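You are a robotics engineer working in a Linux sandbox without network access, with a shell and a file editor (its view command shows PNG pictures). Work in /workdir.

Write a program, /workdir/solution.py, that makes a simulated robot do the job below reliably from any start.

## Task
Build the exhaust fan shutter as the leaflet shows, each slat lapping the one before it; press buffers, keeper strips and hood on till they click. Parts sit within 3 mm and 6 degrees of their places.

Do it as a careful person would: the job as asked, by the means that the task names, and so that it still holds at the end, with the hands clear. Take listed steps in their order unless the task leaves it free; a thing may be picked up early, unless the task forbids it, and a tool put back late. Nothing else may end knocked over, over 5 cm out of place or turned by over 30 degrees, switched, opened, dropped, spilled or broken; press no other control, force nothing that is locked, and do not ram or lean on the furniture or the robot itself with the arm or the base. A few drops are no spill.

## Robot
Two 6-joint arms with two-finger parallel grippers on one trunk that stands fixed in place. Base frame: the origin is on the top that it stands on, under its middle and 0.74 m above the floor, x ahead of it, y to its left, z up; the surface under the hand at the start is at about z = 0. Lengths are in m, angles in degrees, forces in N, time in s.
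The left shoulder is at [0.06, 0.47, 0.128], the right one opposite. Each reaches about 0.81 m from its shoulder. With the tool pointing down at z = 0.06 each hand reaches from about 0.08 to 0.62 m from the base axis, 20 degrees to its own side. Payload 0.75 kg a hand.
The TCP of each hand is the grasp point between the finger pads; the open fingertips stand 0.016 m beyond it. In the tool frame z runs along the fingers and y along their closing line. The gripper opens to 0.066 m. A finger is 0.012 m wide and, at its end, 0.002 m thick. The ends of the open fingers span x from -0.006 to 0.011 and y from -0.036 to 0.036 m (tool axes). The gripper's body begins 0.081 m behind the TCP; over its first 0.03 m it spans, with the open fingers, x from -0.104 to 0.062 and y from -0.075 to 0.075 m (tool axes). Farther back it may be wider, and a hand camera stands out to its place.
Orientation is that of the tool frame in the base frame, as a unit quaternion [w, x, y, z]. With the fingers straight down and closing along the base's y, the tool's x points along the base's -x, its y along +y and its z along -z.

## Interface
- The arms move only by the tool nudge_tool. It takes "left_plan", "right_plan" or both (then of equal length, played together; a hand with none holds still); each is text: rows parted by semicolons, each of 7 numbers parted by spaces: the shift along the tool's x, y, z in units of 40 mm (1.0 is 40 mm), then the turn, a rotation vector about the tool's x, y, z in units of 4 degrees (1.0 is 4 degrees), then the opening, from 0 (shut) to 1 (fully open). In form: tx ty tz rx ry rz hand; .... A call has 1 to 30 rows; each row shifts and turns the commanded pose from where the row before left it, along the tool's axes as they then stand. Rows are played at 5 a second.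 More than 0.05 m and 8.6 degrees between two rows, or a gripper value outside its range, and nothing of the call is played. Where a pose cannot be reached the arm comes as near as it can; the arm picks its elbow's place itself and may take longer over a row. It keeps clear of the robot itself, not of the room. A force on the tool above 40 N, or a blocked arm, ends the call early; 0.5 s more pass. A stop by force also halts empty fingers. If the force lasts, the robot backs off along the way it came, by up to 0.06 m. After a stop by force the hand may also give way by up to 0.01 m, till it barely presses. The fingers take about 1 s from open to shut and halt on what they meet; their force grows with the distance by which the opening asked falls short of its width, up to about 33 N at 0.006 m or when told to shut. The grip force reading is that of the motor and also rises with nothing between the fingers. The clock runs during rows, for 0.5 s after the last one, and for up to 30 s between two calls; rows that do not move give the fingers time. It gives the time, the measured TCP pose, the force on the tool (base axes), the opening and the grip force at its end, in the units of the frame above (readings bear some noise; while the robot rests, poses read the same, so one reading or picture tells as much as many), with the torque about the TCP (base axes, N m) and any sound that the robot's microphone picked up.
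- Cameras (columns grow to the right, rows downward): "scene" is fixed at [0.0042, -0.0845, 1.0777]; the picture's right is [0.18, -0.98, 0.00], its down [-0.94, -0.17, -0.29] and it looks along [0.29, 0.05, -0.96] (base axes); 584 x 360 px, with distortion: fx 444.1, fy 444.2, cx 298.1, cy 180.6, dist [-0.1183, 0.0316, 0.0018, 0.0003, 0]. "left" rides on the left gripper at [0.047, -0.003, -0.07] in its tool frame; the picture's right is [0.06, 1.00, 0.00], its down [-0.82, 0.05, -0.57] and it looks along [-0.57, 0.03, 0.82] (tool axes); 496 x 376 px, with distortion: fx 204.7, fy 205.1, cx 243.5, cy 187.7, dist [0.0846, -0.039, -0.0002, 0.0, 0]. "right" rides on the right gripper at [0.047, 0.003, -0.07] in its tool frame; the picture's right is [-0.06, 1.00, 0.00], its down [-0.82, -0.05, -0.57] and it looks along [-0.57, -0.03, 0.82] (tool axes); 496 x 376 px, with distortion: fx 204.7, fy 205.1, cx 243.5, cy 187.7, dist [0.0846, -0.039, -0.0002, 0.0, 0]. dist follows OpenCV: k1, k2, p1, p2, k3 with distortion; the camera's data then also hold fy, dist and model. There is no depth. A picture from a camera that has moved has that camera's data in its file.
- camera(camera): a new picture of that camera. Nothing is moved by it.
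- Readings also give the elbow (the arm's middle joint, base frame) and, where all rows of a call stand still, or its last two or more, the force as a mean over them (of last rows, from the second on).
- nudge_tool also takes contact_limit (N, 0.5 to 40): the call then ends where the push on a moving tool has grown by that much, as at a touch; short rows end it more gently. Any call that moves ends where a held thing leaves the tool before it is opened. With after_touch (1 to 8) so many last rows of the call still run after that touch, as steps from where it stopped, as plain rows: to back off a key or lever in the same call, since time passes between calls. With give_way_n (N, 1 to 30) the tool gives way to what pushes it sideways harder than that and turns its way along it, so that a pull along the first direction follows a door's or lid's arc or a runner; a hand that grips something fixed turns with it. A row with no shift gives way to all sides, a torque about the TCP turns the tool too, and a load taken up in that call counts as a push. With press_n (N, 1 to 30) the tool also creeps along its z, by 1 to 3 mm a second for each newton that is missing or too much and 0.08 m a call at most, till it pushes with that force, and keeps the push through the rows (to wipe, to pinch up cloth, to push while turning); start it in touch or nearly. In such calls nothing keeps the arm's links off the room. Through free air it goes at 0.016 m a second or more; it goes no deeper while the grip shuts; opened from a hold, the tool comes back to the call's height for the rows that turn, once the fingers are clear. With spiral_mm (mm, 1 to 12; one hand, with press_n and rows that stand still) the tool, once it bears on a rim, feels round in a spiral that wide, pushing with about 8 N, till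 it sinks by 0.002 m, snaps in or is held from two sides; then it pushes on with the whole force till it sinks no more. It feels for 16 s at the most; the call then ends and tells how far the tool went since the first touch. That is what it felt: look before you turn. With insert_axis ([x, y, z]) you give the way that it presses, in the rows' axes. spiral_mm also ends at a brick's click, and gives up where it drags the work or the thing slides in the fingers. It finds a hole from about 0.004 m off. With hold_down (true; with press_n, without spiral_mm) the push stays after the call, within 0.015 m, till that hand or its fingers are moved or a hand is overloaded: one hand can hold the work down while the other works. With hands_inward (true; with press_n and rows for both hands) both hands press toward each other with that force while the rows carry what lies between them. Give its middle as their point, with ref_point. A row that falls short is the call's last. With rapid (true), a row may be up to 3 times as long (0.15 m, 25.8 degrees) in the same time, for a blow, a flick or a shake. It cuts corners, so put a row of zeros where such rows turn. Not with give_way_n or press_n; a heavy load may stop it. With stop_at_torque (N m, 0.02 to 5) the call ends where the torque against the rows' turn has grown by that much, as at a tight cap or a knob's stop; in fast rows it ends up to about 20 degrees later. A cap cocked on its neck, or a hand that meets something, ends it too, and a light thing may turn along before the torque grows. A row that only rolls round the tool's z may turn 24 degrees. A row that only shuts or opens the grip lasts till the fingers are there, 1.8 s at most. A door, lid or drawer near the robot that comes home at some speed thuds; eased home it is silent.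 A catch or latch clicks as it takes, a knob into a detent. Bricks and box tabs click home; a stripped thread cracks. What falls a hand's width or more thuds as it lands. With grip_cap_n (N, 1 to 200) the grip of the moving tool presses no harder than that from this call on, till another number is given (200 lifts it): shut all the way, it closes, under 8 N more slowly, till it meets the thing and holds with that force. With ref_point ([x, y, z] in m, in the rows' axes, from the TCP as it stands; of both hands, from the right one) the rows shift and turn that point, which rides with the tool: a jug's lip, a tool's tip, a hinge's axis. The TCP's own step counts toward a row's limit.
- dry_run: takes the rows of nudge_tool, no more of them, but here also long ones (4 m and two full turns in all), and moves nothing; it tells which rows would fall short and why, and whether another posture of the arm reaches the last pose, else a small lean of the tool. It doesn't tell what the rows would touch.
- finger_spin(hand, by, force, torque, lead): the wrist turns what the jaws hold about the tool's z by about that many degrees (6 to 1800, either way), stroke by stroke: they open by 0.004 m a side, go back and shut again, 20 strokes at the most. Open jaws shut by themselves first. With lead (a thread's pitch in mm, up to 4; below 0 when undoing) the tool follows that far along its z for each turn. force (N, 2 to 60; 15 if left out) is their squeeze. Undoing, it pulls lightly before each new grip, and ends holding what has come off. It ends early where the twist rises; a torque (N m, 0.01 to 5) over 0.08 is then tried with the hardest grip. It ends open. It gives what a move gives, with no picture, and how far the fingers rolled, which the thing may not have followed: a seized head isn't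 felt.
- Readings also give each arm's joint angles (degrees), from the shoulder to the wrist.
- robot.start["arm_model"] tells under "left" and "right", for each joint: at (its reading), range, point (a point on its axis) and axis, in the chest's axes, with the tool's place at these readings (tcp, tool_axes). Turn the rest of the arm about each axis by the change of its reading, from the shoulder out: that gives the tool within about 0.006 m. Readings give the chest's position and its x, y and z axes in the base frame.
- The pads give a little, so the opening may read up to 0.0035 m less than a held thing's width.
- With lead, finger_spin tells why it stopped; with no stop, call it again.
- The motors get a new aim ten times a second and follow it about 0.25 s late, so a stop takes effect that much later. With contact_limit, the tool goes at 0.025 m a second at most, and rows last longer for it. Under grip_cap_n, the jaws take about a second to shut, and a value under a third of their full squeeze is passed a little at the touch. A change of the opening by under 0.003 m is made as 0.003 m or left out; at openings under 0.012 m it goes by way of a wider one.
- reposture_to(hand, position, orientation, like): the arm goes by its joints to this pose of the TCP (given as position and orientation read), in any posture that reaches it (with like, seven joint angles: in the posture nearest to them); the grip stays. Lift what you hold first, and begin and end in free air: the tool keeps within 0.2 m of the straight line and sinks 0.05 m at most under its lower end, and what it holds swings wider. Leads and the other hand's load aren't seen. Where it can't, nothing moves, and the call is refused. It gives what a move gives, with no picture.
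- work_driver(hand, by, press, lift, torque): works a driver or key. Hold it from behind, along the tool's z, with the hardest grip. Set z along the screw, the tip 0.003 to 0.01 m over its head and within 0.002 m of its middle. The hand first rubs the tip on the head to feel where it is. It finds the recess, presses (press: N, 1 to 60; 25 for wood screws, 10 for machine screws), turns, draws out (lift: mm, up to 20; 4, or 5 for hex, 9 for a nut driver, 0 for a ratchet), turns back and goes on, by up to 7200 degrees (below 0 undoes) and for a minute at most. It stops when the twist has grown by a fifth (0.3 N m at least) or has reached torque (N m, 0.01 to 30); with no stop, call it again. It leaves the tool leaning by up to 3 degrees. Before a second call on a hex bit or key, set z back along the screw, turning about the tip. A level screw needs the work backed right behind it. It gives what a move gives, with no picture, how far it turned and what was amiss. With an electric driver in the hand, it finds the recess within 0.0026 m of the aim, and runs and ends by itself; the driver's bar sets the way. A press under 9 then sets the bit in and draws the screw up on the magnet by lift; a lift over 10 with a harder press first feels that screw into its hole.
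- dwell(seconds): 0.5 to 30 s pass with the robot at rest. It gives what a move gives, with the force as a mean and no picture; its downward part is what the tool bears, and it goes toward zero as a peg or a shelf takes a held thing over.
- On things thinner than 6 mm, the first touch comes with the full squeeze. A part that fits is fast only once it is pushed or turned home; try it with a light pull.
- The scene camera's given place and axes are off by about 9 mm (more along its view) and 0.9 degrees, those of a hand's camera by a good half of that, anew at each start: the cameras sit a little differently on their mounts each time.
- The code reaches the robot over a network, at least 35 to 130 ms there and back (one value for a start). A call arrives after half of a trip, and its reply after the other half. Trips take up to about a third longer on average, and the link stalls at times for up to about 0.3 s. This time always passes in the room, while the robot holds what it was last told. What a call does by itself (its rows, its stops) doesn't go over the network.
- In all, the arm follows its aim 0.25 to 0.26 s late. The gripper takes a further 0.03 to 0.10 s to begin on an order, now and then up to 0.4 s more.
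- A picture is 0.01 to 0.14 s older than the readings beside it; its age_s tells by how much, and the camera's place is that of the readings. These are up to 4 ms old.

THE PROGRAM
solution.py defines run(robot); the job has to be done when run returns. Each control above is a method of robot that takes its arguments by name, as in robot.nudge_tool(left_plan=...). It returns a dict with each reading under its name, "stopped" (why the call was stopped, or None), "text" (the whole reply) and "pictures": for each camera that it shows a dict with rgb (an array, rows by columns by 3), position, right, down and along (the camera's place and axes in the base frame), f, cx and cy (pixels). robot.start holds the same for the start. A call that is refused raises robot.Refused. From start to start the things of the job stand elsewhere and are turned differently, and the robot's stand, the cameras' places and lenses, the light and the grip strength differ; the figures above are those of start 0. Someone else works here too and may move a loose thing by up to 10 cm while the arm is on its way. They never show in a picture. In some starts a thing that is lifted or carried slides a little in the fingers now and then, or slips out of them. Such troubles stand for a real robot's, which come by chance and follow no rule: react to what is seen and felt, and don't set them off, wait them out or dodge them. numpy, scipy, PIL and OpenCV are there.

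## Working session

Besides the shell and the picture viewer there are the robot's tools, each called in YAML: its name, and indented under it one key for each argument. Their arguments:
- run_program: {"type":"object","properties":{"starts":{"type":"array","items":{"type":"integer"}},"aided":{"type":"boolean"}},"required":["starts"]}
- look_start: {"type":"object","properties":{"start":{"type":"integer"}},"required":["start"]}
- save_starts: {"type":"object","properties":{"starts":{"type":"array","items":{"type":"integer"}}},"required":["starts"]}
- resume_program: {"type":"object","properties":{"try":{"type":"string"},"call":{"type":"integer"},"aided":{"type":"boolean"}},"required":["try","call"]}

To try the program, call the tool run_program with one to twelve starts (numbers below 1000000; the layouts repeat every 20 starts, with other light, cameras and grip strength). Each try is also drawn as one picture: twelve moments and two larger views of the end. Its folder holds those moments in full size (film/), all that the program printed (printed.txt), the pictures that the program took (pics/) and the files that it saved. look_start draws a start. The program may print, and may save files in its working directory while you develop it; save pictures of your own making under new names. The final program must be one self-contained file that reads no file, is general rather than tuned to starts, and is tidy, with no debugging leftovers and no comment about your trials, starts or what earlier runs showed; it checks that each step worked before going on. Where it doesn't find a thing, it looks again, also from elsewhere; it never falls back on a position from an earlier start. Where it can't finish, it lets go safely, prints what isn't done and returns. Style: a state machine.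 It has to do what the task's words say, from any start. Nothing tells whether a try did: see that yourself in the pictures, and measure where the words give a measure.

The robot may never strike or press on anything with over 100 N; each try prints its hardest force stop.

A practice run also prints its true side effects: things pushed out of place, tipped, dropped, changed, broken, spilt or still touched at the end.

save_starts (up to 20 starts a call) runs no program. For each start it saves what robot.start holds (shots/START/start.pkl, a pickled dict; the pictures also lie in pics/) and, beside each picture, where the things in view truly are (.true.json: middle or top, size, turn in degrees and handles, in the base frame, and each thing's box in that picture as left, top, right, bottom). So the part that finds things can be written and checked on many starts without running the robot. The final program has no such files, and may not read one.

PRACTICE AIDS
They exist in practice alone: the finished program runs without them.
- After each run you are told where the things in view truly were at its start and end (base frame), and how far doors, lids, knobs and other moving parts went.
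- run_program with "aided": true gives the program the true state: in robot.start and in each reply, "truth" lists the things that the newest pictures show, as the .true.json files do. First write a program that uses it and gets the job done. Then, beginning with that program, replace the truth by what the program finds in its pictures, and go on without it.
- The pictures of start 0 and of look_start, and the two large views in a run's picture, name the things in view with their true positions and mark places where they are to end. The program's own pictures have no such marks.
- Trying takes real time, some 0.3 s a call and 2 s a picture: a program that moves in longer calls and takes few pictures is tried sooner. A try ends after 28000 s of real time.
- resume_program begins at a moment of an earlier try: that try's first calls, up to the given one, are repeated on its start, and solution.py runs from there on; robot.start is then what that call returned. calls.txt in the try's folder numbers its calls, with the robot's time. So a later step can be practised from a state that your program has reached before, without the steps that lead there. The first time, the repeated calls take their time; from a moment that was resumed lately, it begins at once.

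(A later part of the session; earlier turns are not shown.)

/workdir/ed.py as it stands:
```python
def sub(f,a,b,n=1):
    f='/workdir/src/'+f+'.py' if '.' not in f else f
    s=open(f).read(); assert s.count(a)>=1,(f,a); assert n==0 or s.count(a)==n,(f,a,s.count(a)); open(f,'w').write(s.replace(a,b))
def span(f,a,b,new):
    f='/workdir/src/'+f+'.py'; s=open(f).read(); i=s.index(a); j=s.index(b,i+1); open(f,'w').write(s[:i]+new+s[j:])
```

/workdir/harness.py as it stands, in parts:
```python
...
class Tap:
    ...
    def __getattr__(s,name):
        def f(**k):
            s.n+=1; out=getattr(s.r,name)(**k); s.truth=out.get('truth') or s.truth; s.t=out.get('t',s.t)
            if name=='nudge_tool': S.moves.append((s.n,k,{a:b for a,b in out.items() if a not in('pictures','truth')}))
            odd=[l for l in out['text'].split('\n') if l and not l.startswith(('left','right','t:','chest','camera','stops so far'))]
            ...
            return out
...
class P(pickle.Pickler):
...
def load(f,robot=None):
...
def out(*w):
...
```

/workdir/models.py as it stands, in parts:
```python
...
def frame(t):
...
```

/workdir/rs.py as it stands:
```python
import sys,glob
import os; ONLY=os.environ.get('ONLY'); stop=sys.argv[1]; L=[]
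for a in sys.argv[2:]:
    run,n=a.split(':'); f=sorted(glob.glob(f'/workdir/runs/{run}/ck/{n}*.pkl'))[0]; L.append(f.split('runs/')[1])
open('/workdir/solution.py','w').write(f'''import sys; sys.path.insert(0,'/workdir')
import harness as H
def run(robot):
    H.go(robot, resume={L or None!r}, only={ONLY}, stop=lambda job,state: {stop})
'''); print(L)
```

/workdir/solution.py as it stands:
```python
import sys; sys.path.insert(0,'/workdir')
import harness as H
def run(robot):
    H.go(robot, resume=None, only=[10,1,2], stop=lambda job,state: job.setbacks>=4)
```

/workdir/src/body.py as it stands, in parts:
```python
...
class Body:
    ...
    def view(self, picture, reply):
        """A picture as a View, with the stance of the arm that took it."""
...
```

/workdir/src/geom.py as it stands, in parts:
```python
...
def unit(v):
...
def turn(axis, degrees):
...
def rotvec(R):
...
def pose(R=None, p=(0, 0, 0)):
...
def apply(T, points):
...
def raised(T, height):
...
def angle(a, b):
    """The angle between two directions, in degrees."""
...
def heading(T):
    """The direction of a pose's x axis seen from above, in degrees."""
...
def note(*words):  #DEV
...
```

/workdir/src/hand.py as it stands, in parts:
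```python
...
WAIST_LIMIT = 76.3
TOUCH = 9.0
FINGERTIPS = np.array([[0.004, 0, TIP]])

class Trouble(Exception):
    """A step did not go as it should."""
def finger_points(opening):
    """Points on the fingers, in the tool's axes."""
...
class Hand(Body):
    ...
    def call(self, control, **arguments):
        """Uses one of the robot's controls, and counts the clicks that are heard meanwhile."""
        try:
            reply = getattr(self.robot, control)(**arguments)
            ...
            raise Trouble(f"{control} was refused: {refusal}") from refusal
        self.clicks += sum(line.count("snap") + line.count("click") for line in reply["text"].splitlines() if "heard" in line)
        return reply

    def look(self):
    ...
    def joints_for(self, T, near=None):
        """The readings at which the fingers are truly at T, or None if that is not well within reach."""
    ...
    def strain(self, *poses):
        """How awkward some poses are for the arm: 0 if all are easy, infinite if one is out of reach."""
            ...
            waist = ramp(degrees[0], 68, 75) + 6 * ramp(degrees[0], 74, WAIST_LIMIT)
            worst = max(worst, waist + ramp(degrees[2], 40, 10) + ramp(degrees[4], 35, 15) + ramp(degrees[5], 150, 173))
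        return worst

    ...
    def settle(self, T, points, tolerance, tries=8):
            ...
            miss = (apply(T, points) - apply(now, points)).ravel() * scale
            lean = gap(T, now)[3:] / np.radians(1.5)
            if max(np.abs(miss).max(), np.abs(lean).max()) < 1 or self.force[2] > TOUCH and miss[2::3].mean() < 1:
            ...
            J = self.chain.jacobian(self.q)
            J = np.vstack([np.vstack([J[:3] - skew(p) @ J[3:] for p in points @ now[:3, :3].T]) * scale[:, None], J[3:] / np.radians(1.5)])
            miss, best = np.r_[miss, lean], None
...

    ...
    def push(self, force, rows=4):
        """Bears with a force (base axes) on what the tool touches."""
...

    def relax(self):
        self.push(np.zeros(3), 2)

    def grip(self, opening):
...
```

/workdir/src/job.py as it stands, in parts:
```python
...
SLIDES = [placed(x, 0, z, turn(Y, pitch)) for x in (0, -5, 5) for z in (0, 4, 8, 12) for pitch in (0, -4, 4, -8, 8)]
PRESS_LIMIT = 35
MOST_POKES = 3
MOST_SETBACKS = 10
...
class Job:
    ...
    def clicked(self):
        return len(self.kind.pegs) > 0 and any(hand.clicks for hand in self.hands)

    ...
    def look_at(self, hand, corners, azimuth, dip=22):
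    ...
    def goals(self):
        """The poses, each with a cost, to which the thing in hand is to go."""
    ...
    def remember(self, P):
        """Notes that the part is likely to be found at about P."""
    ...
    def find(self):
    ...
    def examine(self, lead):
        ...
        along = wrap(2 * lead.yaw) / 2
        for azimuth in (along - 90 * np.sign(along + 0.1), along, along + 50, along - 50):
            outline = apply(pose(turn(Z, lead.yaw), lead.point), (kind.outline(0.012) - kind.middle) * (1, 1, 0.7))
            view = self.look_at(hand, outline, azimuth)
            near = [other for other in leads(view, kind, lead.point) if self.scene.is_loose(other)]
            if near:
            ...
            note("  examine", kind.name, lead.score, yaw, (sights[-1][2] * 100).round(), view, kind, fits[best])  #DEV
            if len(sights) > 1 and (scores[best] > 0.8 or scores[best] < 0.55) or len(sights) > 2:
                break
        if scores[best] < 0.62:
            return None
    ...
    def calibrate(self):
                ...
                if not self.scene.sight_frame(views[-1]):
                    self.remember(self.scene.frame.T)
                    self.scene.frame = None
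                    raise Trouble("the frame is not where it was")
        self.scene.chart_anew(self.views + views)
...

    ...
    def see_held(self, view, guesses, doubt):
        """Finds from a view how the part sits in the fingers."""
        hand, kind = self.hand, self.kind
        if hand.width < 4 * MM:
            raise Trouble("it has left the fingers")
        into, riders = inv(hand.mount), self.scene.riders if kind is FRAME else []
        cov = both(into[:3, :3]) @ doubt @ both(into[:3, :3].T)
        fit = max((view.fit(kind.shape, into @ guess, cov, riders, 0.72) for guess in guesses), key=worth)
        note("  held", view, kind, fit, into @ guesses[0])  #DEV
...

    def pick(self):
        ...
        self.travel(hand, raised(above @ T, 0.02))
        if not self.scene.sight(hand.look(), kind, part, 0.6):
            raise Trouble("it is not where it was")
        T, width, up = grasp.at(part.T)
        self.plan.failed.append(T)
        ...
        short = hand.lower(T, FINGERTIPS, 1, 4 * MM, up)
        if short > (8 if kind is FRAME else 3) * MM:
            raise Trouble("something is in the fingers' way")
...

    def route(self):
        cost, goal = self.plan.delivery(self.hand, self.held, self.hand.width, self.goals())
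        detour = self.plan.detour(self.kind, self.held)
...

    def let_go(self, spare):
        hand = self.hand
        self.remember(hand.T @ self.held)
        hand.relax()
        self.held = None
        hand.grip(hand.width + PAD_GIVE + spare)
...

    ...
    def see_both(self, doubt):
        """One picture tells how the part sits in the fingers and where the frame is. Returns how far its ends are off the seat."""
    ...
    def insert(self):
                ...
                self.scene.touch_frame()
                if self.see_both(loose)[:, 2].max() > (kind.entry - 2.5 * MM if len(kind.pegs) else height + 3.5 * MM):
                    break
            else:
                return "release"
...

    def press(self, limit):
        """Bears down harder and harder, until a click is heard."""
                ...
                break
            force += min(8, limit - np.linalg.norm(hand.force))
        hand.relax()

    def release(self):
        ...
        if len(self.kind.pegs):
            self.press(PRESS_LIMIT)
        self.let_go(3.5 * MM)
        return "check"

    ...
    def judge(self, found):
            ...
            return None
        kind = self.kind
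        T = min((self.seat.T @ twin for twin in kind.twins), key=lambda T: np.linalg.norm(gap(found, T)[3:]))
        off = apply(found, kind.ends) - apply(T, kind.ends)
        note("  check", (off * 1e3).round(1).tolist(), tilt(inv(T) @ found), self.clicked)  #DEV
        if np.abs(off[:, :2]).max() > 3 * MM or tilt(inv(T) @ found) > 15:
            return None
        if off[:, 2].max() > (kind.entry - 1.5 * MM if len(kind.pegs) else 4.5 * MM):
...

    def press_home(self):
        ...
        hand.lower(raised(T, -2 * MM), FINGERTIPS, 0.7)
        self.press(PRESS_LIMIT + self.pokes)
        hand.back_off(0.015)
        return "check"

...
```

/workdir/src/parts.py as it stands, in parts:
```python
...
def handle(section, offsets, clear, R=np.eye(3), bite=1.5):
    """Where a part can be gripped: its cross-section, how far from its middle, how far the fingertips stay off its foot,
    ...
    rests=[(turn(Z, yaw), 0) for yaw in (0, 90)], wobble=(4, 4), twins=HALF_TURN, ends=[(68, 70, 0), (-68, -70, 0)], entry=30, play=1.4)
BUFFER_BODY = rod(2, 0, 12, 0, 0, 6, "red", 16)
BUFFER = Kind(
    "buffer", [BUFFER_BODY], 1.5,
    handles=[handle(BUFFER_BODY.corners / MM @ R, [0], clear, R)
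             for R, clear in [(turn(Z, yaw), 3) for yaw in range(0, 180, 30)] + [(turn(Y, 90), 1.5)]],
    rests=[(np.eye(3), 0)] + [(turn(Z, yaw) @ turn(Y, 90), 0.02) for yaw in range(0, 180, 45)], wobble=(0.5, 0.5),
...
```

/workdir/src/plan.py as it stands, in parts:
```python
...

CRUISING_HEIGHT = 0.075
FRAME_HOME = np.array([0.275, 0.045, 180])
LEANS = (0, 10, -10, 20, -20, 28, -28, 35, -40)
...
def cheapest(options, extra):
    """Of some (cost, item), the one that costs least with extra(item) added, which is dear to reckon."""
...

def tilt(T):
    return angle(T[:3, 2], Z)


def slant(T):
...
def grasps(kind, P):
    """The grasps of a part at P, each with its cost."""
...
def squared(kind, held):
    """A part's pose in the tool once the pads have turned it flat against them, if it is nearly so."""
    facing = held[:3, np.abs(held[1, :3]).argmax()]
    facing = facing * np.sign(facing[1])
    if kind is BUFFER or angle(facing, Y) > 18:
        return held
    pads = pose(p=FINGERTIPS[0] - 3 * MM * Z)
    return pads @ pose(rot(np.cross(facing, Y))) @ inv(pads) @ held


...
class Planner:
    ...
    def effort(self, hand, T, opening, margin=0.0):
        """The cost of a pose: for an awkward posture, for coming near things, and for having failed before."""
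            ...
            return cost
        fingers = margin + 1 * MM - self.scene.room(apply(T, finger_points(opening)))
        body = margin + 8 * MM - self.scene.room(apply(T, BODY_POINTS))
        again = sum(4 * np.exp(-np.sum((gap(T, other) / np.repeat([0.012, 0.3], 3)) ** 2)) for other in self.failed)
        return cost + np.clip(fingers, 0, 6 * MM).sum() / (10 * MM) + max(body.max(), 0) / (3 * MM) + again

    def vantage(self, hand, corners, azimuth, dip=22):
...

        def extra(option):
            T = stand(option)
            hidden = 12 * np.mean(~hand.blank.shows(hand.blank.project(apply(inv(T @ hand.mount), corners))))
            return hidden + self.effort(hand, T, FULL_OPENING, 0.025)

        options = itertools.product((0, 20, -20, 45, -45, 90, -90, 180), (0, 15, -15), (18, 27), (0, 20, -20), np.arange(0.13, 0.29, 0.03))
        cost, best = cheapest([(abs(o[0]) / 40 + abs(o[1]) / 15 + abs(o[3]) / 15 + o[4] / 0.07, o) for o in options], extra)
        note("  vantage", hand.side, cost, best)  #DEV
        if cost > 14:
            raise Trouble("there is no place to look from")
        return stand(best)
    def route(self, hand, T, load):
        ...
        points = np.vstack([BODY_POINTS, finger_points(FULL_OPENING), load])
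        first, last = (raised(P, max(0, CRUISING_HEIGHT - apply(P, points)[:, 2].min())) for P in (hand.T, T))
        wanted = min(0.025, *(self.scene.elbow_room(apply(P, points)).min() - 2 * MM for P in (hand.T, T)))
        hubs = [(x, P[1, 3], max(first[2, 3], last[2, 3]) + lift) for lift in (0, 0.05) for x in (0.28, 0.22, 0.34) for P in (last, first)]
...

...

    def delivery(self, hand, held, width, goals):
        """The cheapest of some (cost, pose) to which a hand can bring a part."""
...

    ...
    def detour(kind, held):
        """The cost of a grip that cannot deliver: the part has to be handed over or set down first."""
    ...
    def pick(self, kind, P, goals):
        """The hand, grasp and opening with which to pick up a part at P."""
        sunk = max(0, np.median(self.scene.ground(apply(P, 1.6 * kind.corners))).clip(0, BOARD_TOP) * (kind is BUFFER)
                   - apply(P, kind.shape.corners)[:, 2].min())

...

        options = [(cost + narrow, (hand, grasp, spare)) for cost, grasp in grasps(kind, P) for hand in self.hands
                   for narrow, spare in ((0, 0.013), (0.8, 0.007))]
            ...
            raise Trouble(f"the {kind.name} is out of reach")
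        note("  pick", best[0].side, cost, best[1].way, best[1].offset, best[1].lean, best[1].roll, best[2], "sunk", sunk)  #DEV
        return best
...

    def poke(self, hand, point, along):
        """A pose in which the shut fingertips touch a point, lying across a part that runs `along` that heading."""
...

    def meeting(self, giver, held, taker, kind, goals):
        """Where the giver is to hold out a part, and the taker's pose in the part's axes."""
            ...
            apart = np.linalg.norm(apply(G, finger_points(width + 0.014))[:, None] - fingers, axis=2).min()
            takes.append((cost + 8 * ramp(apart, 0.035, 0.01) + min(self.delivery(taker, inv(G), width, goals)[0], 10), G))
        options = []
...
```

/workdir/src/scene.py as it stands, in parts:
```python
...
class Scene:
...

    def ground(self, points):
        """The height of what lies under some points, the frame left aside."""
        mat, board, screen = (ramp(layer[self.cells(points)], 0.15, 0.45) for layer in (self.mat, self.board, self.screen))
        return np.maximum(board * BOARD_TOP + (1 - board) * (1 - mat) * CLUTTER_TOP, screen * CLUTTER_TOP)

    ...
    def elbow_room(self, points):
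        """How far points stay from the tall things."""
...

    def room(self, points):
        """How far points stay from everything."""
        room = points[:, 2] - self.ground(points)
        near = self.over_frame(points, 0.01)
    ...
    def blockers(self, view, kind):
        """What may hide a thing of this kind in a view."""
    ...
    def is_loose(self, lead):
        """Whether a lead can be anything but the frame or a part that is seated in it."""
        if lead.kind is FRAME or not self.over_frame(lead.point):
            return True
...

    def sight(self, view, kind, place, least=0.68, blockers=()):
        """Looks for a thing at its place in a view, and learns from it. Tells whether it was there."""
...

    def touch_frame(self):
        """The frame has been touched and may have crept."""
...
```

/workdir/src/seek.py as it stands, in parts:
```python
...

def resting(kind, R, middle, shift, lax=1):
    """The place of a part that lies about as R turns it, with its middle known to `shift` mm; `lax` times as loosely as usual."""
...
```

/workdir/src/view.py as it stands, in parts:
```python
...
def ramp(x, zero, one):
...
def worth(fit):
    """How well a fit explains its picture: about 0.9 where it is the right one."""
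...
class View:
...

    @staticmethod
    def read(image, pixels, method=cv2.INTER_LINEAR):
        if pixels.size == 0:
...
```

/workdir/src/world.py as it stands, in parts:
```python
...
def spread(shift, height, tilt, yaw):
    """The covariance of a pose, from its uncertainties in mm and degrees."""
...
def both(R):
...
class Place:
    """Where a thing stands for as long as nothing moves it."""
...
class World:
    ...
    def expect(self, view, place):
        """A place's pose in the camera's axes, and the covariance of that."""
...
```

```bash
cd /workdir; cp -r src old/src_025; cat > p1.py <<'E'
from ed import *
# --- parts
sub('parts','BUFFER_BODY = rod(2, 0, 12, 0, 0, 6, "red", 16)','BUFFER_BODY = rod(2, 0.12, 11.88, 0, 0, 5.88, "red", 16)')
sub('parts','[(turn(Z, yaw), 3) for yaw in range(0, 180, 30)]','[(turn(Z, yaw), 3.3) for yaw in range(0, 180, 20)]')
# --- hand
sub('hand','''        """Uses one of the robot's controls, and counts the clicks that are heard meanwhile."""''','''        """Uses one of the robot's controls, and counts the clicks that are heard meanwhile; a pop undoes one."""''')
sub('hand','''        self.clicks += sum(line.count("snap") + line.count("click") for line in reply["text"].splitlines() if "heard" in line)
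''','''        heard = " ".join(line for line in reply["text"].splitlines() if "heard" in line)
        self.clicks += heard.count("snap") + heard.count("click") - heard.count("pop")
''')
sub('hand','lean = gap(T, now)[3:] / np.radians(1.5)','lean = gap(T, now)[3:] / LEAN_TOLERANCE')
sub('hand','J[3:] / np.radians(1.5)])','J[3:] / LEAN_TOLERANCE])')
sub('hand','TOUCH = 9.0\n','LEAN_TOLERANCE = np.radians(2.2)\nTOUCH = 9.0\n')
sub('hand','ramp(degrees[2], 40, 10)','ramp(degrees[2], 48, 30)')
sub('hand','''    def relax(self):
        self.push(np.zeros(3), 2)
''','''    def relax(self, rest=0):
        self.push(-rest * Z, 2)
''')
# --- plan
sub('plan','''        first, last = (raised(P, max(0, CRUISING_HEIGHT - apply(P, points)[:, 2].min())) for P in (hand.T, T))
''','''        height = self.scene.assembly.corners[:, 2].max() + HEADROOM
        first, last = (within_reach(hand, raised(P, max(0, height - apply(P, points)[:, 2].min()))) for P in (hand.T, T))
''')
sub('plan','CRUISING_HEIGHT = 0.075\n','HEADROOM = 0.032\n')
sub('plan','''def tilt(T):''','''def within_reach(hand, T):
    """T, or else the nearest pose toward the shoulder that the hand reaches."""
    inward = unit((hand.shoulder - T[:3, 3]) * (1, 1, 0))
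    return min((pose(p=way * inward) @ T for way in np.arange(0, 0.07, 0.01)), key=lambda T: hand.joints_for(T) is None)


def tilt(T):''')
sub('plan','''    facing = held[:3, np.abs(held[1, :3]).argmax()]
    facing = facing * np.sign(facing[1])
    if kind is BUFFER or angle(facing, Y) > 18:
        return held
''','''    facing = held[:3, np.abs(held[1, :3]).argmax()]
    if kind is BUFFER and abs(held[1, 2]) < 0.7:
        facing = unit(Y - held[1, 2] * held[:3, 2])
    facing = facing * np.sign(facing[1])
    if angle(facing, Y) > 18:
        return held
''')
span('plan','    def delivery(self','    @staticmethod\n    def detour','''    def delivery(self, hand, kind, held, width, goals):
        """The cheapest of some (cost, pose) to which a hand can bring a part."""
        def extra(P):
            T = P @ inv(held)
            return hand.strain(raised(T, 0.05)) + (hand.strain(T) if kind is FRAME else self.effort(hand, T, width + 3 * MM))

        return cheapest([(cost + 0.1 * max(0, slant(P @ inv(held)) - 22), P) for cost, P in goals if slant(P @ inv(held)) < 38], extra)

''')
span('plan','        sunk = max(0, np.median','        options = [(cost + narrow','''        def extra(option):
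            hand, grasp, spare = option
            T, width, _ = grasp.at(P)
            cost = self.effort(hand, T, width + spare) + hand.strain(raised(T, 0.08 if kind is FRAME else 0.06))
            if cost == np.inf:
                return cost
            held = squared(kind, inv(T) @ P)
            return cost + min(self.delivery(hand, kind, held, width, goals)[0], self.detour(kind, held))

''')
sub('plan',', best[2], "sunk", sunk)',', best[2])')
sub('plan','self.delivery(taker, inv(G), width, goals)','self.delivery(taker, kind, inv(G), width, goals)')
span('plan','    def poke(self','    def meeting','''    def poke(self, point, along):
        """A hand and a pose in which its shut fingertips touch a point, lying across a part that runs `along` that heading."""
        options = []
        for yaw, lean, roll in itertools.product((90, -90, 45, -45, 135, -135), (0, 8, -8, 16, -16, 24, -24), (0, 10, -10)):
            R = turn(Z, along + yaw) @ DOWN @ turn(Y, lean) @ turn(X, roll)
            T = pose(R, point - R @ (FINGERTIPS[0] - np.sign(lean) * 3 * MM * X))
            options += [(abs(abs(yaw) - 90) / 45 + abs(lean) / 8 + abs(roll) / 8, (hand, T)) for hand in self.hands]
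        best = cheapest(options, lambda o: self.effort(o[0], raised(o[1], 4 * MM), 0) + o[0].strain(raised(o[1], 0.04)))[1]
        if best is None:
            raise Trouble("a peg is out of reach")
        return best

''')
# --- scene
span('scene','    def sight(self','    def touch_frame','''    def find(self, view, kind, place, blockers):
        T, cov = self.world.expect(view, place)
        fit = view.fit(kind.shape, T, 2 * cov, self.blockers(view, kind) + list(blockers), 0.76)
        note("  sight", kind.name, view, kind, fit, T)  #DEV
        return fit if fit and fit.count >= 25 else None

    def sight(self, view, kind, place, least=0.68, blockers=()):
        """Looks for a thing at its place in a view, and learns from it. Tells whether it was there."""
        fit = self.find(view, kind, place, blockers)
        if worth(fit) > least:
            self.world.add(view, place, fit)
        return worth(fit) > least

    def sight_frame(self, view, blockers=()):
        """Finds the frame in a view, close by or a little way off."""
        best = 0.57, None, None
        for shift in (0, 8, 20):
            place = Place(self.frame.T, spread(shift, 0.2, 0.05, shift / 2)) if shift else self.frame
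            fit = self.find(view, FRAME, place, blockers)
            best = max(best, (worth(fit) - 0.03 * bool(shift) - 0.004 * shift, place, fit), key=lambda option: option[0])
            if best[0] > 0.7:
                break
        _, place, fit = best
        self.frame_misses = 0 if fit else self.frame_misses + 1
        if fit:
            self.frame = place
            self.world.add(view, place, fit)
        return bool(fit)

''')
sub('scene','''        """Whether a lead can be anything but the frame or a part that is seated in it."""
''','''        """Whether a lead can be anything but the leaflet, the frame or a part that is seated in it."""
        if self.elbow_room(lead.point[None])[0] < (0.05 if lead.kind is FRAME else -0.01):
            return False
''')
# --- job
sub('job','any(hand.clicks for hand in self.hands)','sum(hand.clicks for hand in self.hands) > 0')
sub('job','self.plan.delivery(self.hand, self.held,','self.plan.delivery(self.hand, self.kind, self.held,')
sub('job','''        for azimuth in (along - 90 * np.sign(along + 0.1), along, along + 50, along - 50):
''','''        for azimuth, dip in ((along - 90 * np.sign(along + 0.1), 22), (along, 22), (along + 20, 45), (along + 160, 45)):
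''')
sub('job','view = self.look_at(hand, outline, azimuth)\n            near','view = self.look_at(hand, outline, azimuth, dip)\n            near')
sub('job','''            if len(sights) > 1 and (scores[best] > 0.8 or scores[best] < 0.55) or len(sights) > 2:
                break
''','''            rivals = [score for score, (R, _) in zip(scores, kind.rests) if unlike(kind, R, kind.rests[best][0])]
            clear = scores[best] > max(rivals, default=0) + 0.04
            if len(sights) > 1 and (scores[best] < 0.55 or clear and (scores[best] > 0.8 or len(sights) > 2)):
                break
''')
sub('seek','''def resting(kind''','''def unlike(kind, A, B):
    """Whether two rests of a kind differ by more than a fit can make up for."""
    return kind is not BUFFER and np.linalg.norm(rotvec(A.T @ B)) > np.radians(35)


def resting(kind''')
sub('job','''        cov = both(into[:3, :3]) @ doubt @ both(into[:3, :3].T)
''','''        if kind is BUFFER:
            # One picture tells too little about so small a thing: it is taken to sit as before, unless it has plainly slid.
            doubt = np.diag(np.r_[0.5 * MM, 0.3 * MM, 0.7 * MM, np.radians([0.4, 1.5, 0.4])] ** 2)
        cov = both(into[:3, :3]) @ doubt @ both(into[:3, :3].T)
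''')
sub('job','''        if not self.scene.sight(hand.look(), kind, part, 0.6):
            raise Trouble''','''        if not self.scene.sight(hand.look(), kind, part, 0.6):
            self.views = []
            raise Trouble''')
sub('job','if short > (8 if kind is FRAME else 3) * MM:','if short > min(grasp.handle.clear + grasp.handle.bite, 8 * MM):')
sub('job','''    def let_go(self, spare):
        hand = self.hand
        self.remember(hand.T @ self.held)
        hand.relax()
''','''    def let_go(self, spare, bearing=0):
        hand = self.hand
        self.remember(hand.T @ self.held)
        hand.relax(bearing)
''')
sub('job','''                if self.see_both(loose)[:, 2].max() > (kind.entry - 2.5 * MM if len(kind.pegs) else height + 3.5 * MM):
                    break
''','''                off = self.see_both(loose)
                highest, widest = (kind.entry - 2.5 * MM, 2.5 * MM) if len(kind.pegs) else (height + 3.5 * MM, 4 * MM)
                if off[:, 2].max() > highest or np.abs(off[:, :2]).max() > widest:
                    break
''')
sub('job','''            force += min(8, limit - np.linalg.norm(hand.force))
        hand.relax()
''','''            force += min(8, limit - np.linalg.norm(hand.force))
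''')
sub('job','''            self.press(PRESS_LIMIT)
        self.let_go(3.5 * MM)
''','''            self.press(PRESS_LIMIT[self.kind])
        self.let_go(3.5 * MM, 5 * bool(len(self.kind.pegs)))
''')
sub('job','PRESS_LIMIT = 35\n','PRESS_LIMIT = {BUFFER: 26, KEEPER: 35, HOOD: 34}\n')
sub('job','''        hand, kind = self.hand, self.kind
        spots = apply(self.part.T, np.vstack([kind.pegs.mean(0), kind.pegs]))
        self.released, self.pokes = True, self.pokes + 1
        T = self.plan.poke(hand, spots[(self.pokes - 1) % len(spots)], heading(self.part.T))
''','''        kind = self.kind
        spots = apply(self.part.T, np.vstack([kind.pegs.mean(0), kind.pegs]))
        self.released, self.pokes = True, self.pokes + 1
        hand, T = self.plan.poke(spots[(self.pokes - 1) % len(spots)], heading(self.part.T))
        self.use(hand)
''')
sub('job','''        self.press(PRESS_LIMIT + self.pokes)
''','''        self.press(min(PRESS_LIMIT[kind] + 3 * self.pokes, 37))
        hand.relax()
''')
sub('harness.py',"s.t=out.get('t',s.t)","s.t=out.get('t',s.t)")
E
python p1.py && python - <<'E'
from harness import *
job,_=load('runs/025_start14/ck/0068_pick.pkl')
h=job.hands[1]
for d in (0.5,0.55,0.57,0.58,0.593):
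    T=pose(DOWN,h.shoulder+np.array([d*0.8,d*0.6,0])-0.2*Z); q=h.joints_for(T); print(d,None if q is None else np.degrees(q).round(1),h.strain(T))
note.out=print
print(job.plan.pick(FRAME,job.part.T,job.goals())[0].side)
for f in ('025_start18/ck/0251_pick','025_start14/ck/0367_pick'):
    job,_=load('runs/'+f+'.pkl'); job.plan.failed=[]; P=raised(job.part.T,0.0024); t=time.time(); hand,g,sp=job.plan.pick(BUFFER,P,job.goals()); print(g.at(P)[0].round(2),time.time()-t)
E
```

```text
0.5 [38.7 45.3 79.7 -4.7 54.8 34.9] 0
0.55 [38.7 54.8 60.5 -4.7 64.5 34.9] 0
0.57 [38.6 59.7 50.5 -4.7 69.6 34.8] 0
0.58 [38.6 62.7 44.4 -4.7 72.6 34.8] 0.19822598536543387
0.593 [38.6 67.7 34.4 -4.7 77.7 34.8] 0.7567260786053064
  pick left 2.272837347346952 1 0.0 0 0 0.013
left
  pick right 2.3747806087536985 -1 0.0 -20 0 0.013
[[ 0.9  -0.3  -0.33  0.2 ]
 [-0.29 -0.95  0.1  -0.11]
 [-0.34  0.   -0.94  0.02]
 [ 0.    0.    0.    1.  ]] 2.331880569458008
  pick right 19.504354451065925 -1 0.0 -10 0 0.013
[[ 0.98 -0.03 -0.17  0.21]
 [-0.03 -1.    0.01 -0.11]
 [-0.17  0.   -0.98  0.02]
 [ 0.    0.    0.    1.  ]] 0.5018143653869629
```

```bash
cd /workdir; cat > p2.py <<'E'
from ed import *
sub('scene','''    def ground(self, points):
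        """The height of what lies under some points, the frame left aside."""''','''    def ground(self, points, clutter=CLUTTER_TOP):
        """The height of what lies under some points, the frame left aside; `clutter` where no bare ground was seen."""''')
sub('scene','(1 - mat) * CLUTTER_TOP, screen','(1 - mat) * clutter, screen')
sub('scene','''    def room(self, points):
        """How far points stay from everything."""
        room = points[:, 2] - self.ground(points)''','''    def room(self, points, clutter=CLUTTER_TOP):
        """How far points stay from everything."""
        room = points[:, 2] - self.ground(points, clutter)''')
sub('plan','''        fingers = margin + 1 * MM - self.scene.room(apply(T, finger_points(opening)))
''','''        fingers = apply(T, finger_points(opening))
        maybe, surely = (np.clip(margin + 1 * MM - self.scene.room(fingers, clutter), 0, 6 * MM) for clutter in (CLUTTER_TOP, 0))
''')
sub('plan','np.clip(fingers, 0, 6 * MM).sum() / (10 * MM)','(maybe.sum() + 2 * np.maximum(surely - 2 * MM, 0).sum()) / (10 * MM)')
sub('parts','''    handles=[handle(BUFFER_BODY.corners / MM @ R, [0], clear, R)
             for R, clear in [(turn(Z, yaw), 3.3) for yaw in range(0, 180, 20)] + [(turn(Y, 90), 1.5)]],''','''    handles=[handle(BUFFER_BODY.corners / MM @ R, offsets, clear, R)
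             for R, offsets, clear in [(turn(Z, yaw), [0], 3.3) for yaw in range(0, 180, 20)] + [(turn(Y, 90), [0, 2.5, -2.5], 1.8)]],''')
E
python p2.py; python - <<'E'
from harness import *
note.out=print
for f in ('025_start18/ck/0251_pick','025_start14/ck/0367_pick'):
    job,_=load('runs/'+f+'.pkl'); job.plan.failed=[]; P=raised(job.part.T,0.0024); t=time.time(); hand,g,sp=job.plan.pick(BUFFER,P,job.goals()); print(g.at(P)[0].round(2),time.time()-t)
print(P.round(3))
for cost,g in grasps(BUFFER,P):
    if g.handle is BUFFER.handles[-1] and g.lean in(0,35,-40):
        T,w,_=g.at(P); held=squared(BUFFER,inv(T)@P); print(g.way,g.offset,g.lean,T[:3,2].round(2),[round(job.plan.effort(h,T,w+0.013),1) for h in job.hands],round(job.plan.detour(BUFFER,held),1))
E
```

```text
  pick right 2.3747806087536985 -1 0.0 -20 0 0.013
[[ 0.9  -0.3  -0.33  0.2 ]
 [-0.29 -0.95  0.1  -0.11]
 [-0.34  0.   -0.94  0.02]
 [ 0.    0.    0.    1.  ]] 2.5694057941436768
  pick right 17.297726260391975 1 -0.0025 0 0 0.013
[[-0.03 -1.    0.    0.21]
 [-1.    0.03  0.   -0.1 ]
 [ 0.    0.   -1.    0.02]
 [ 0.    0.    0.    1.  ]] 1.0302157402038574
[[ 0.   -1.    0.03  0.21]
 [ 0.    0.03  1.   -0.12]
 [-1.   -0.    0.    0.01]
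 [ 0.    0.    0.    1.  ]]
1 0.0 0 [ 0.  0. -1.] [inf, np.float64(6.5)] 16.0
1 0.0 35 [-0.02 -0.57 -0.82] [np.float64(4.9), np.float64(5.2)] 13.2
1 0.0 -40 [ 0.02  0.64 -0.77] [inf, np.float64(5.3)] 16.0
1 0.0025 0 [ 0.  0. -1.] [inf, np.float64(6.5)] 16.0
1 0.0025 35 [-0.02 -0.57 -0.82] [np.float64(6.5), np.float64(6.6)] 13.2
1 0.0025 -40 [ 0.02  0.64 -0.77] [inf, np.float64(9.5)] 16.0
1 -0.0025 0 [ 0.  0. -1.] [inf, np.float64(0.6)] 16.0
1 -0.0025 35 [-0.02 -0.57 -0.82] [np.float64(4.4), np.float64(4.9)] 13.2
1 -0.0025 -40 [ 0.02  0.64 -0.77] [inf, np.float64(3.9)] 16.0
-1 0.0 0 [ 0.  0. -1.] [inf, np.float64(6.8)] 16.0
-1 0.0 35 [ 0.02  0.57 -0.82] [inf, np.float64(9.1)] 16.0
-1 0.0 -40 [-0.02 -0.64 -0.77] [np.float64(4.5), np.float64(5.9)] 13.2
-1 0.0025 0 [ 0.  0. -1.] [inf, np.float64(1.2)] 16.0
-1 0.0025 35 [ 0.02  0.57 -0.82] [inf, np.float64(6.3)] 16.0
-1 0.0025 -40 [-0.02 -0.64 -0.77] [np.float64(4.8), np.float64(6.3)] 13.2
-1 -0.0025 0 [ 0.  0. -1.] [inf, np.float64(6.8)] 16.0
-1 -0.0025 35 [ 0.02  0.57 -0.82] [inf, np.float64(11.9)] 16.0
-1 -0.0025 -40 [-0.02 -0.64 -0.77] [np.float64(5.6), np.float64(6.7)] 13.2
```

```bash
cd /workdir; cat > p3.py <<'E'
from ed import *
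sub('job','''            self.views = []
            raise Trouble("it is not where it was")''','''            self.views, self.hint = [], None
            raise Trouble("it is not where it was")''')
sub('job','''                    self.remember(self.scene.frame.T)
                    self.scene.frame = None
''','''                    self.views, self.scene.frame = [], None
''')
E
python p3.py; python rs.py 'job.setbacks>=6'; cat solution.py
```

```text
[]
import sys; sys.path.insert(0,'/workdir')
import harness as H
def run(robot):
    H.go(robot, resume=None, only=None, stop=lambda job,state: job.setbacks>=6)
```

run_program:
  starts: [0,4,10,12,14,17,18]
  aided: true

```text
start 0: the program ran to its end; ended at 632 s after 312 calls; force stops 0; side effects: none; picture: runs/026_start0/film.png
truly, at the start (base frame, m): shutter frame middle [0.337, 0.089, 0.022], turned -85.0 degrees; shutter slat middle [0.242, 0.31, 0.024], turned -90.0 degrees; shutter slat middle [0.306, 0.31, 0.024], turned -90.0 degrees; shutter slat middle [0.37, 0.31, 0.024], turned -90.0 degrees; shutter slat middle [0.434, 0.31, 0.024], turned -90.0 degrees; shutter slat middle [0.498, 0.31, 0.024], turned -90.0 degrees; insect screen middle [0.327, -0.14, 0.024], turned -61.0 degrees; rubber buffer middle [0.462, -0.103, 0.015], turned -167.0 degrees; rubber buffer middle [0.285, -0.37, 0.006], turned -96.0 degrees; keeper strip middle [0.325, -0.267, 0.015], turned -90.0 degrees; keeper strip middle [0.327, -0.415, 0.011], turned -178.0 degrees; rain hood middle [0.472, -0.314, 0.016], turned -78.0 degrees; trim board middle [0.35, -0.205, 0.008], turned -90.0 degrees; slat board middle [0.37, 0.31, 0.011], turned -90.0 degrees; brown plug middle [0.525, -0.218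, 0.006], turned 0.0 degrees; leaflet middle [0.635, 0.075, 0.133], turned -90.0 degrees
truly, at the end (base frame, m): shutter frame middle [0.271, 0.058, 0.022], turned -173.0 degrees; shutter slat middle [0.242, 0.31, 0.024], turned -90.0 degrees; shutter slat middle [0.306, 0.31, 0.024], turned -90.0 degrees; shutter slat middle [0.37, 0.31, 0.024], turned -90.0 degrees; shutter slat middle [0.434, 0.31, 0.024], turned -90.0 degrees; shutter slat middle [0.498, 0.31, 0.024], turned -90.0 degrees; insect screen middle [0.271, 0.056, 0.012], turned -173.0 degrees; rubber buffer middle [0.222, 0.132, 0.025], turned -155.0 degrees; rubber buffer middle [0.207, -0.394, 0.006], turned -60.0 degrees; keeper strip middle [0.325, -0.267, 0.015], turned -90.0 degrees; keeper strip middle [0.327, -0.415, 0.011], turned -178.0 degrees; rain hood middle [0.472, -0.314, 0.016], turned -78.0 degrees; slat board middle [0.37, 0.31, 0.011], turned -90.0 degrees; trim board middle [0.35, -0.205, 0.008], turned -90.0 degrees; brown lead middle [0.525, -0.345, 0.003]; brown plug middle [0.525, -0.472, 0.006], turned 0.0 degrees
199 buffer, pick: it is not where it was
264 buffer, pick: the right arm was stopped: out of reach
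277 buffer, pick: the right arm was stopped: out of reach
288 buffer, pick: the right arm was stopped: out of reach
301 buffer, pick: the right arm was stopped: out of reach
312 buffer, pick: the right arm was stopped: out of reach
end: seated 2 calls 312 t 631.6 real 1016 cpu 66 MB 252

start 4: the program ran to its end; ended at 1412 s after 889 calls; force stops 0; side effects: none; picture: runs/026_start4/film.png
truly, at the start (base frame, m): shutter frame middle [0.255, 0.068, 0.022], turned -90.0 degrees; shutter slat middle [0.185, 0.313, 0.024], turned -89.0 degrees; shutter slat middle [0.249, 0.315, 0.024], turned -89.0 degrees; shutter slat middle [0.313, 0.317, 0.024], turned -89.0 degrees; shutter slat middle [0.373, 0.352, 0.023], turned 91.0 degrees; shutter slat middle [0.446, 0.237, 0.019], turned -86.0 degrees; insect screen middle [0.294, -0.129, 0.024], turned 85.0 degrees; rubber buffer middle [0.357, -0.282, 0.015], turned 170.0 degrees; keeper strip middle [0.207, -0.263, 0.015], turned 92.0 degrees; keeper strip middle [0.318, -0.387, 0.012], turned 24.0 degrees; rain hood middle [0.43, -0.183, 0.027], turned -93.0 degrees; trim board middle [0.303, -0.207, 0.008], turned -93.0 degrees; slat board middle [0.313, 0.317, 0.011], turned -89.0 degrees; brown plug middle [0.475, -0.218, 0.006], turned 0.0 degrees; leaflet middle [0.588, 0.073, 0.133], turned -89.0 degrees; yellow plug middle [0.504, -0.218, 0.006], turned 0.0 degrees
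truly, at the end (base frame, m): shutter frame middle [0.277, 0.056, 0.022], turned 180.0 degrees; shutter slat middle [0.278, 0.033, 0.033], turned 180.0 degrees; shutter slat middle [0.277, 0.089, 0.033], turned 180.0 degrees; shutter slat middle [0.277, 0.117, 0.033], turned 180.0 degrees; shutter slat middle [0.277, 0.061, 0.033], turned 180.0 degrees; shutter slat middle [0.276, 0.004, 0.033], turned 180.0 degrees; insect screen middle [0.278, 0.053, 0.012], turned 179.0 degrees; keeper strip middle [0.358, 0.055, 0.04], turned 0.0 degrees; keeper strip middle [0.196, 0.056, 0.04], turned 180.0 degrees; rain hood middle [0.277, -0.03, 0.052], turned -180.0 degrees; slat board middle [0.313, 0.317, 0.011], turned -89.0 degrees; trim board middle [0.303, -0.207, 0.008], turned -93.0 degrees; brown lead middle [0.475, -0.345, 0.003]; brown plug middle [0.475, -0.218, 0.006], turned 0.0 degrees; yellow lead middle [0.505, -0.345, 0.003]; brown plug middle [0.475, -0.472, 0.006], turned 0.0 degrees
244 buffer, insert: it does not go in
304 buffer, find: the right arm was stopped: out of reach
306 buffer, find: not found
end: seated 11 calls 889 t 1412.3 real 2579 cpu 143 MB 249

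start 10: the program ran to its end; ended at 524 s after 254 calls; force stops 0; side effects: insect screen is still touched; insect screen does not stay where it was left; picture: runs/026_start10/film.png
truly, at the start (base frame, m): shutter frame middle [0.366, 0.022, 0.022], turned -94.0 degrees; shutter slat middle [0.214, 0.265, 0.024], turned -89.0 degrees; shutter slat middle [0.278, 0.266, 0.024], turned -89.0 degrees; shutter slat middle [0.342, 0.268, 0.024], turned -89.0 degrees; shutter slat middle [0.406, 0.27, 0.024], turned -89.0 degrees; shutter slat middle [0.47, 0.271, 0.024], turned -89.0 degrees; insect screen middle [0.328, -0.218, 0.024], turned -134.0 degrees; rubber buffer middle [0.199, -0.201, 0.006], turned 99.0 degrees; rubber buffer middle [0.207, -0.428, 0.006], turned 143.0 degrees; keeper strip middle [0.4, -0.417, 0.006], turned 88.0 degrees; keeper strip middle [0.245, -0.37, 0.015], turned 92.0 degrees; rain hood middle [0.485, -0.269, 0.012], turned 93.0 degrees; trim board middle [0.35, -0.255, 0.008], turned -90.0 degrees; slat board middle [0.342, 0.268, 0.011], turned -89.0 degrees; brown plug middle [0.525, -0.268, 0.006], turned 0.0 degrees; leaflet middle [0.639, 0.094, 0.133], turned -91.0 degrees
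truly, at the end (base frame, m): shutter frame middle [0.28, 0.046, 0.022], turned -180.0 degrees; shutter slat middle [0.214, 0.265, 0.024], turned -89.0 degrees; shutter slat middle [0.278, 0.266, 0.024], turned -89.0 degrees; shutter slat middle [0.342, 0.268, 0.024], turned -89.0 degrees; shutter slat middle [0.406, 0.27, 0.024], turned -89.0 degrees; shutter slat middle [0.47, 0.271, 0.024], turned -89.0 degrees; insect screen middle [0.279, 0.013, 0.069], turned 0.0 degrees; rubber buffer middle [0.199, -0.201, 0.006], turned 99.0 degrees; keeper strip middle [0.4, -0.417, 0.006], turned 88.0 degrees; keeper strip middle [0.245, -0.369, 0.015], turned 94.0 degrees; rain hood middle [0.485, -0.269, 0.012], turned 93.0 degrees; slat board middle [0.342, 0.268, 0.011], turned -89.0 degrees; trim board middle [0.35, -0.255, 0.008], turned -90.0 degrees; leaflet middle [0.639, 0.094, 0.133], turned -91.0 degrees; orange work shirt middle [0.552, 0.492, 0.044], its own corners (two of the hem, then the upper outer ends) [[0.56, 0.398, 0.003], [0.533, 0.503, 0.002], [0.681, 0.412, 0.012], [0.493, 0.423, 0.001]], the middle of its top edge [0.584, 0.602, 0.004], 12% lying open; brown plug middle [0.525, -0.268, 0.006], turned 0.0 degrees
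108 insect screen, insert: the frame is not where it was
112 insect screen, insert: the frame is not where it was
181 insect screen, insert: the frame is not where it was
185 insect screen, insert: the frame is not where it was
250 insect screen, insert: the frame is not where it was
254 insect screen, insert: the frame is not where it was
end: seated 0 calls 254 t 523.5 real 824 cpu 75 MB 255

start 12: the program ran to its end; ended at 1038 s after 620 calls; force stops 1, the hardest at 59 N; side effects: shutter frame is still touched; picture: runs/026_start12/film.png
truly, at the start (base frame, m): shutter frame middle [0.336, 0.028, 0.022], turned -96.0 degrees; shutter slat middle [0.159, 0.257, 0.024], turned -88.0 degrees; shutter slat middle [0.223, 0.259, 0.024], turned -88.0 degrees; shutter slat middle [0.287, 0.262, 0.024], turned -88.0 degrees; shutter slat middle [0.351, 0.265, 0.024], turned -88.0 degrees; shutter slat middle [0.415, 0.267, 0.024], turned -88.0 degrees; insect screen middle [0.314, -0.203, 0.024], turned -92.0 degrees; keeper strip middle [0.297, -0.313, 0.015], turned 79.0 degrees; keeper strip middle [0.259, -0.452, 0.011], turned 157.0 degrees; rain hood middle [0.495, -0.249, 0.011], turned -35.0 degrees; trim board middle [0.298, -0.252, 0.008], turned -92.0 degrees; slat board middle [0.288, 0.262, 0.011], turned -88.0 degrees; brown plug middle [0.473, -0.271, 0.006], turned -2.0 degrees; leaflet middle [0.585, 0.025, 0.133], turned -90.0 degrees; yellow plug middle [0.501, -0.272, 0.006], turned -2.0 degrees; brown lead middle [0.468, -0.398, 0.003]
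truly, at the end (base frame, m): shutter frame middle [0.271, 0.045, 0.022], turned -179.0 degrees; shutter slat middle [0.272, 0.022, 0.033], turned -179.0 degrees; shutter slat middle [0.271, 0.107, 0.033], turned -179.0 degrees; shutter slat middle [0.271, 0.051, 0.033], turned -179.0 degrees; shutter slat middle [0.271, 0.078, 0.033], turned -179.0 degrees; shutter slat middle [0.273, -0.006, 0.033], turned -179.0 degrees; insect screen middle [0.27, 0.043, 0.012], turned -179.0 degrees; keeper strip middle [0.352, 0.046, 0.04], turned -179.0 degrees; keeper strip middle [0.19, 0.044, 0.04], turned 1.0 degrees; rain hood middle [0.222, -0.088, 0.011], turned -168.0 degrees; trim board middle [0.298, -0.252, 0.008], turned -92.0 degrees; slat board middle [0.288, 0.262, 0.011], turned -88.0 degrees; brown plug middle [0.473, -0.271, 0.006], turned -2.0 degrees; yellow plug middle [0.5, -0.272, 0.006], turned 0.0 degrees; orange work shirt middle [0.502, 0.492, 0.044], its own corners (two of the hem, then the upper outer ends) [[0.51, 0.398, 0.003], [0.483, 0.503, 0.002], [0.631, 0.411, 0.012], [0.443, 0.423, 0.001]], the middle of its top edge [0.534, 0.602, 0.004], 12% lying open; leaflet middle [0.585, 0.025, 0.133], turned -90.0 degrees
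539 hood, find: the right arm was stopped: stopped in row 21 (right hand): the force on the tool passed its limit at 59 N (the readings are from after the stop); the commanded pose is now the measured one
565 hood, hand_over: the right arm was stopped: stopped in row 27 (right hand): the held thing left the tool; the commanded pose is now the measured one
578 hood, pick: something is in the fingers' way
593 hood, pick: something is in the fingers' way
607 hood, pick: something is in the fingers' way
620 hood, pick: something is in the fingers' way
end: seated 10 calls 620 t 1038.3 real 1740 cpu 135 MB 257

start 14: the program ran to its end; ended at 956 s after 580 calls; force stops 0; side effects: none; picture: runs/026_start14/film.png
truly, at the start (base frame, m): shutter frame middle [0.279, 0.029, 0.022], turned -88.0 degrees; shutter slat middle [0.164, 0.25, 0.024], turned -88.0 degrees; shutter slat middle [0.228, 0.252, 0.024], turned -88.0 degrees; shutter slat middle [0.291, 0.255, 0.024], turned -88.0 degrees; shutter slat middle [0.355, 0.257, 0.024], turned -88.0 degrees; shutter slat middle [0.419, 0.259, 0.024], turned -88.0 degrees; insect screen middle [0.315, -0.205, 0.024], turned -90.0 degrees; rubber buffer middle [0.21, -0.111, 0.006], turned 176.0 degrees; rubber buffer middle [0.197, -0.461, 0.006], turned 104.0 degrees; keeper strip middle [0.275, -0.317, 0.015], turned -90.0 degrees; keeper strip middle [0.303, -0.396, 0.014], turned -73.0 degrees; rain hood middle [0.425, -0.225, 0.027], turned -90.0 degrees; trim board middle [0.3, -0.255, 0.008], turned -90.0 degrees; brown plug middle [0.475, -0.268, 0.006], turned 0.0 degrees; yellow plug middle [0.504, -0.268, 0.006], turned 0.0 degrees; leaflet middle [0.586, 0.135, 0.133],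 turned -93.0 degrees
truly, at the end (base frame, m): shutter frame middle [0.264, 0.033, 0.022], turned -178.0 degrees; shutter slat middle [0.265, 0.01, 0.033], turned -179.0 degrees; shutter slat middle [0.264, 0.039, 0.033], turned -178.0 degrees; shutter slat middle [0.263, 0.095, 0.033], turned -178.0 degrees; shutter slat middle [0.263, 0.067, 0.033], turned -178.0 degrees; shutter slat middle [0.266, -0.017, 0.033], turned -179.0 degrees; insect screen middle [0.265, 0.033, 0.012], turned -179.0 degrees; keeper strip middle [0.183, 0.031, 0.04], turned 2.0 degrees; keeper strip middle [0.345, 0.035, 0.04], turned 1.0 degrees; rain hood middle [0.266, -0.053, 0.052], turned -179.0 degrees; slat board middle [0.292, 0.255, 0.011], turned -88.0 degrees; trim board middle [0.3, -0.255, 0.008], turned -90.0 degrees; brown lead middle [0.475, -0.395, 0.003]; brown plug middle [0.475, -0.268, 0.006], turned 0.0 degrees; yellow lead middle [0.505, -0.395, 0.003]; yellow plug middle [0.504, -0.268, 0.006], turned 0.0 degrees
end: seated 11 calls 580 t 955.5 real 1603 cpu 103 MB 255

start 17: the program ran to its end; ended at 1173 s after 704 calls; force stops 0; side effects: none; picture: runs/026_start17/film.png
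truly, at the start (base frame, m): shutter frame middle [0.31, 0.062, 0.022], turned 94.0 degrees; shutter slat middle [0.203, 0.297, 0.024], turned -91.0 degrees; shutter slat middle [0.267, 0.296, 0.024], turned -91.0 degrees; shutter slat middle [0.331, 0.296, 0.024], turned -91.0 degrees; shutter slat middle [0.395, 0.295, 0.024], turned -91.0 degrees; shutter slat middle [0.459, 0.295, 0.024], turned -91.0 degrees; insect screen middle [0.365, -0.155, 0.024], turned -90.0 degrees; rubber buffer middle [0.244, -0.146, 0.015], turned -152.0 degrees; rubber buffer middle [0.355, -0.318, 0.015], turned 88.0 degrees; keeper strip middle [0.325, -0.267, 0.015], turned -90.0 degrees; keeper strip middle [0.226, -0.317, 0.015], turned -92.0 degrees; rain hood middle [0.492, -0.206, 0.014], turned -82.0 degrees; trim board middle [0.35, -0.205, 0.008], turned -90.0 degrees; slat board middle [0.331, 0.296, 0.011], turned -91.0 degrees; brown plug middle [0.526, -0.218, 0.006], turned 0.0 degrees; yellow plug middle [0.554, -0.218, 0.006], turned 0.0 degrees
truly, at the end (base frame, m): shutter frame middle [0.27, 0.045, 0.022], turned 179.0 degrees; shutter slat middle [0.27, 0.051, 0.033], turned 179.0 degrees; shutter slat middle [0.271, 0.079, 0.033], turned 179.0 degrees; shutter slat middle [0.27, 0.023, 0.033], turned 179.0 degrees; shutter slat middle [0.271, 0.107, 0.033], turned 179.0 degrees; shutter slat middle [0.27, -0.006, 0.033], turned 179.0 degrees; insect screen middle [0.27, 0.043, 0.012], turned 178.0 degrees; keeper strip middle [0.189, 0.047, 0.04], turned -1.0 degrees; keeper strip middle [0.351, 0.043, 0.04], turned -1.0 degrees; rain hood middle [0.268, -0.041, 0.052], turned 178.0 degrees; slat board middle [0.33, 0.296, 0.011], turned -90.0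 degrees; trim board middle [0.35, -0.205, 0.008], turned -90.0 degrees; brown lead middle [0.525, -0.345, 0.003]; brown plug middle [0.526, -0.218, 0.006], turned 0.0 degrees; brown plug middle [0.526, -0.472, 0.006], turned 0.0 degrees; yellow lead middle [0.555, -0.345, 0.003]
233 slat, insert: the left arm was stopped: stopped in row 11 (left hand): the held thing left the tool; the commanded pose is now the measured one
363 slat, pick: the left arm was stopped: stopped in row 7 (left hand): the held thing left the tool; the commanded pose is now the measured one
380 slat, pick: the fingers did not close on it as they should
400 slat, pick: the fingers did not close on it as they should
421 slat, pick: the fingers did not close on it as they should
441 slat, pick: the fingers did not close on it as they should
624 hood, pick: it is not where it was
end: seated 11 calls 704 t 1173.0 real 2056 cpu 132 MB 258

start 18: the program ran to its end; ended at 1269 s after 771 calls; force stops 0; side effects: shutter frame is still touched; keeper is still touched; shutter frame does not stay where it was left; slat does not stay where it was left; buffer does not stay where it was left; slat does not stay where it was left; picture: runs/026_start18/film.png
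truly, at the start (base frame, m): shutter frame middle [0.365, 0.071, 0.022], turned -7.0 degrees; shutter slat middle [0.241, 0.31, 0.024], turned -90.0 degrees; shutter slat middle [0.305, 0.31, 0.024], turned -90.0 degrees; shutter slat middle [0.369, 0.31, 0.024], turned -90.0 degrees; shutter slat middle [0.433, 0.31, 0.024], turned -90.0 degrees; shutter slat middle [0.497, 0.31, 0.024], turned -90.0 degrees; insect screen middle [0.365, -0.155, 0.024], turned -90.0 degrees; rubber buffer middle [0.2, -0.111, 0.006], turned 158.0 degrees; rubber buffer middle [0.265, -0.222, 0.015], turned 58.0 degrees; keeper strip middle [0.2, -0.295, 0.014], turned -83.0 degrees; keeper strip middle [0.355, -0.378, 0.011], turned -120.0 degrees; rain hood middle [0.573, -0.192, 0.011], turned 3.0 degrees; slat board middle [0.37, 0.31, 0.011], turned -90.0 degrees; trim board middle [0.35, -0.205, 0.008], turned -90.0 degrees; leaflet middle [0.635, 0.075, 0.133], turned -90.0 degrees; brown plug middle [0.529, -0.214, 0.006], turned -2.0 degrees
truly, at the end (base frame, m): shutter frame middle [0.258, 0.035, 0.044], turned -179.0 degrees; shutter slat middle [0.254, 0.097, 0.055], turned -179.0 degrees; shutter slat middle [0.255, 0.041, 0.055], turned -179.0 degrees; shutter slat middle [0.255, 0.012, 0.055], turned -179.0 degrees; shutter slat middle [0.254, 0.069, 0.055], turned -179.0 degrees; shutter slat middle [0.255, -0.016, 0.055], turned -179.0 degrees; keeper strip middle [0.333, 0.036, 0.081], turned 1.0 degrees; keeper strip middle [0.175, 0.034, 0.044], turned 1.0 degrees; rain hood middle [0.573, -0.192, 0.011], turned 3.0 degrees; trim board middle [0.35, -0.205, 0.008], turned -90.0 degrees; slat board middle [0.37, 0.31, 0.011], turned -90.0 degrees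; leaflet middle [0.635, 0.075, 0.133], turned -90.0 degrees; brown lead middle [0.525, -0.341, 0.003]; brown plug middle [0.529, -0.214, 0.006], turned -2.0 degrees; brown plug middle [0.523, -0.468, 0.006], turned -1.0 degrees; yellow plug middle [0.558, -0.215, 0.006], turned -1.0 degrees
522 keeper strip, insert: the right arm was stopped: stopped in row 8 (right hand): the held thing left the tool; the commanded pose is now the measured one
626 keeper strip, check: it is not on its seat
637 keeper strip, pick: it is not where it was
670 keeper strip, pick: it is not where it was
715 keeper strip, find: not found
771 keeper strip, insert: the frame is not where it was
end: seated 9 calls 771 t 1268.8 real 2301 cpu 141 MB 259
```

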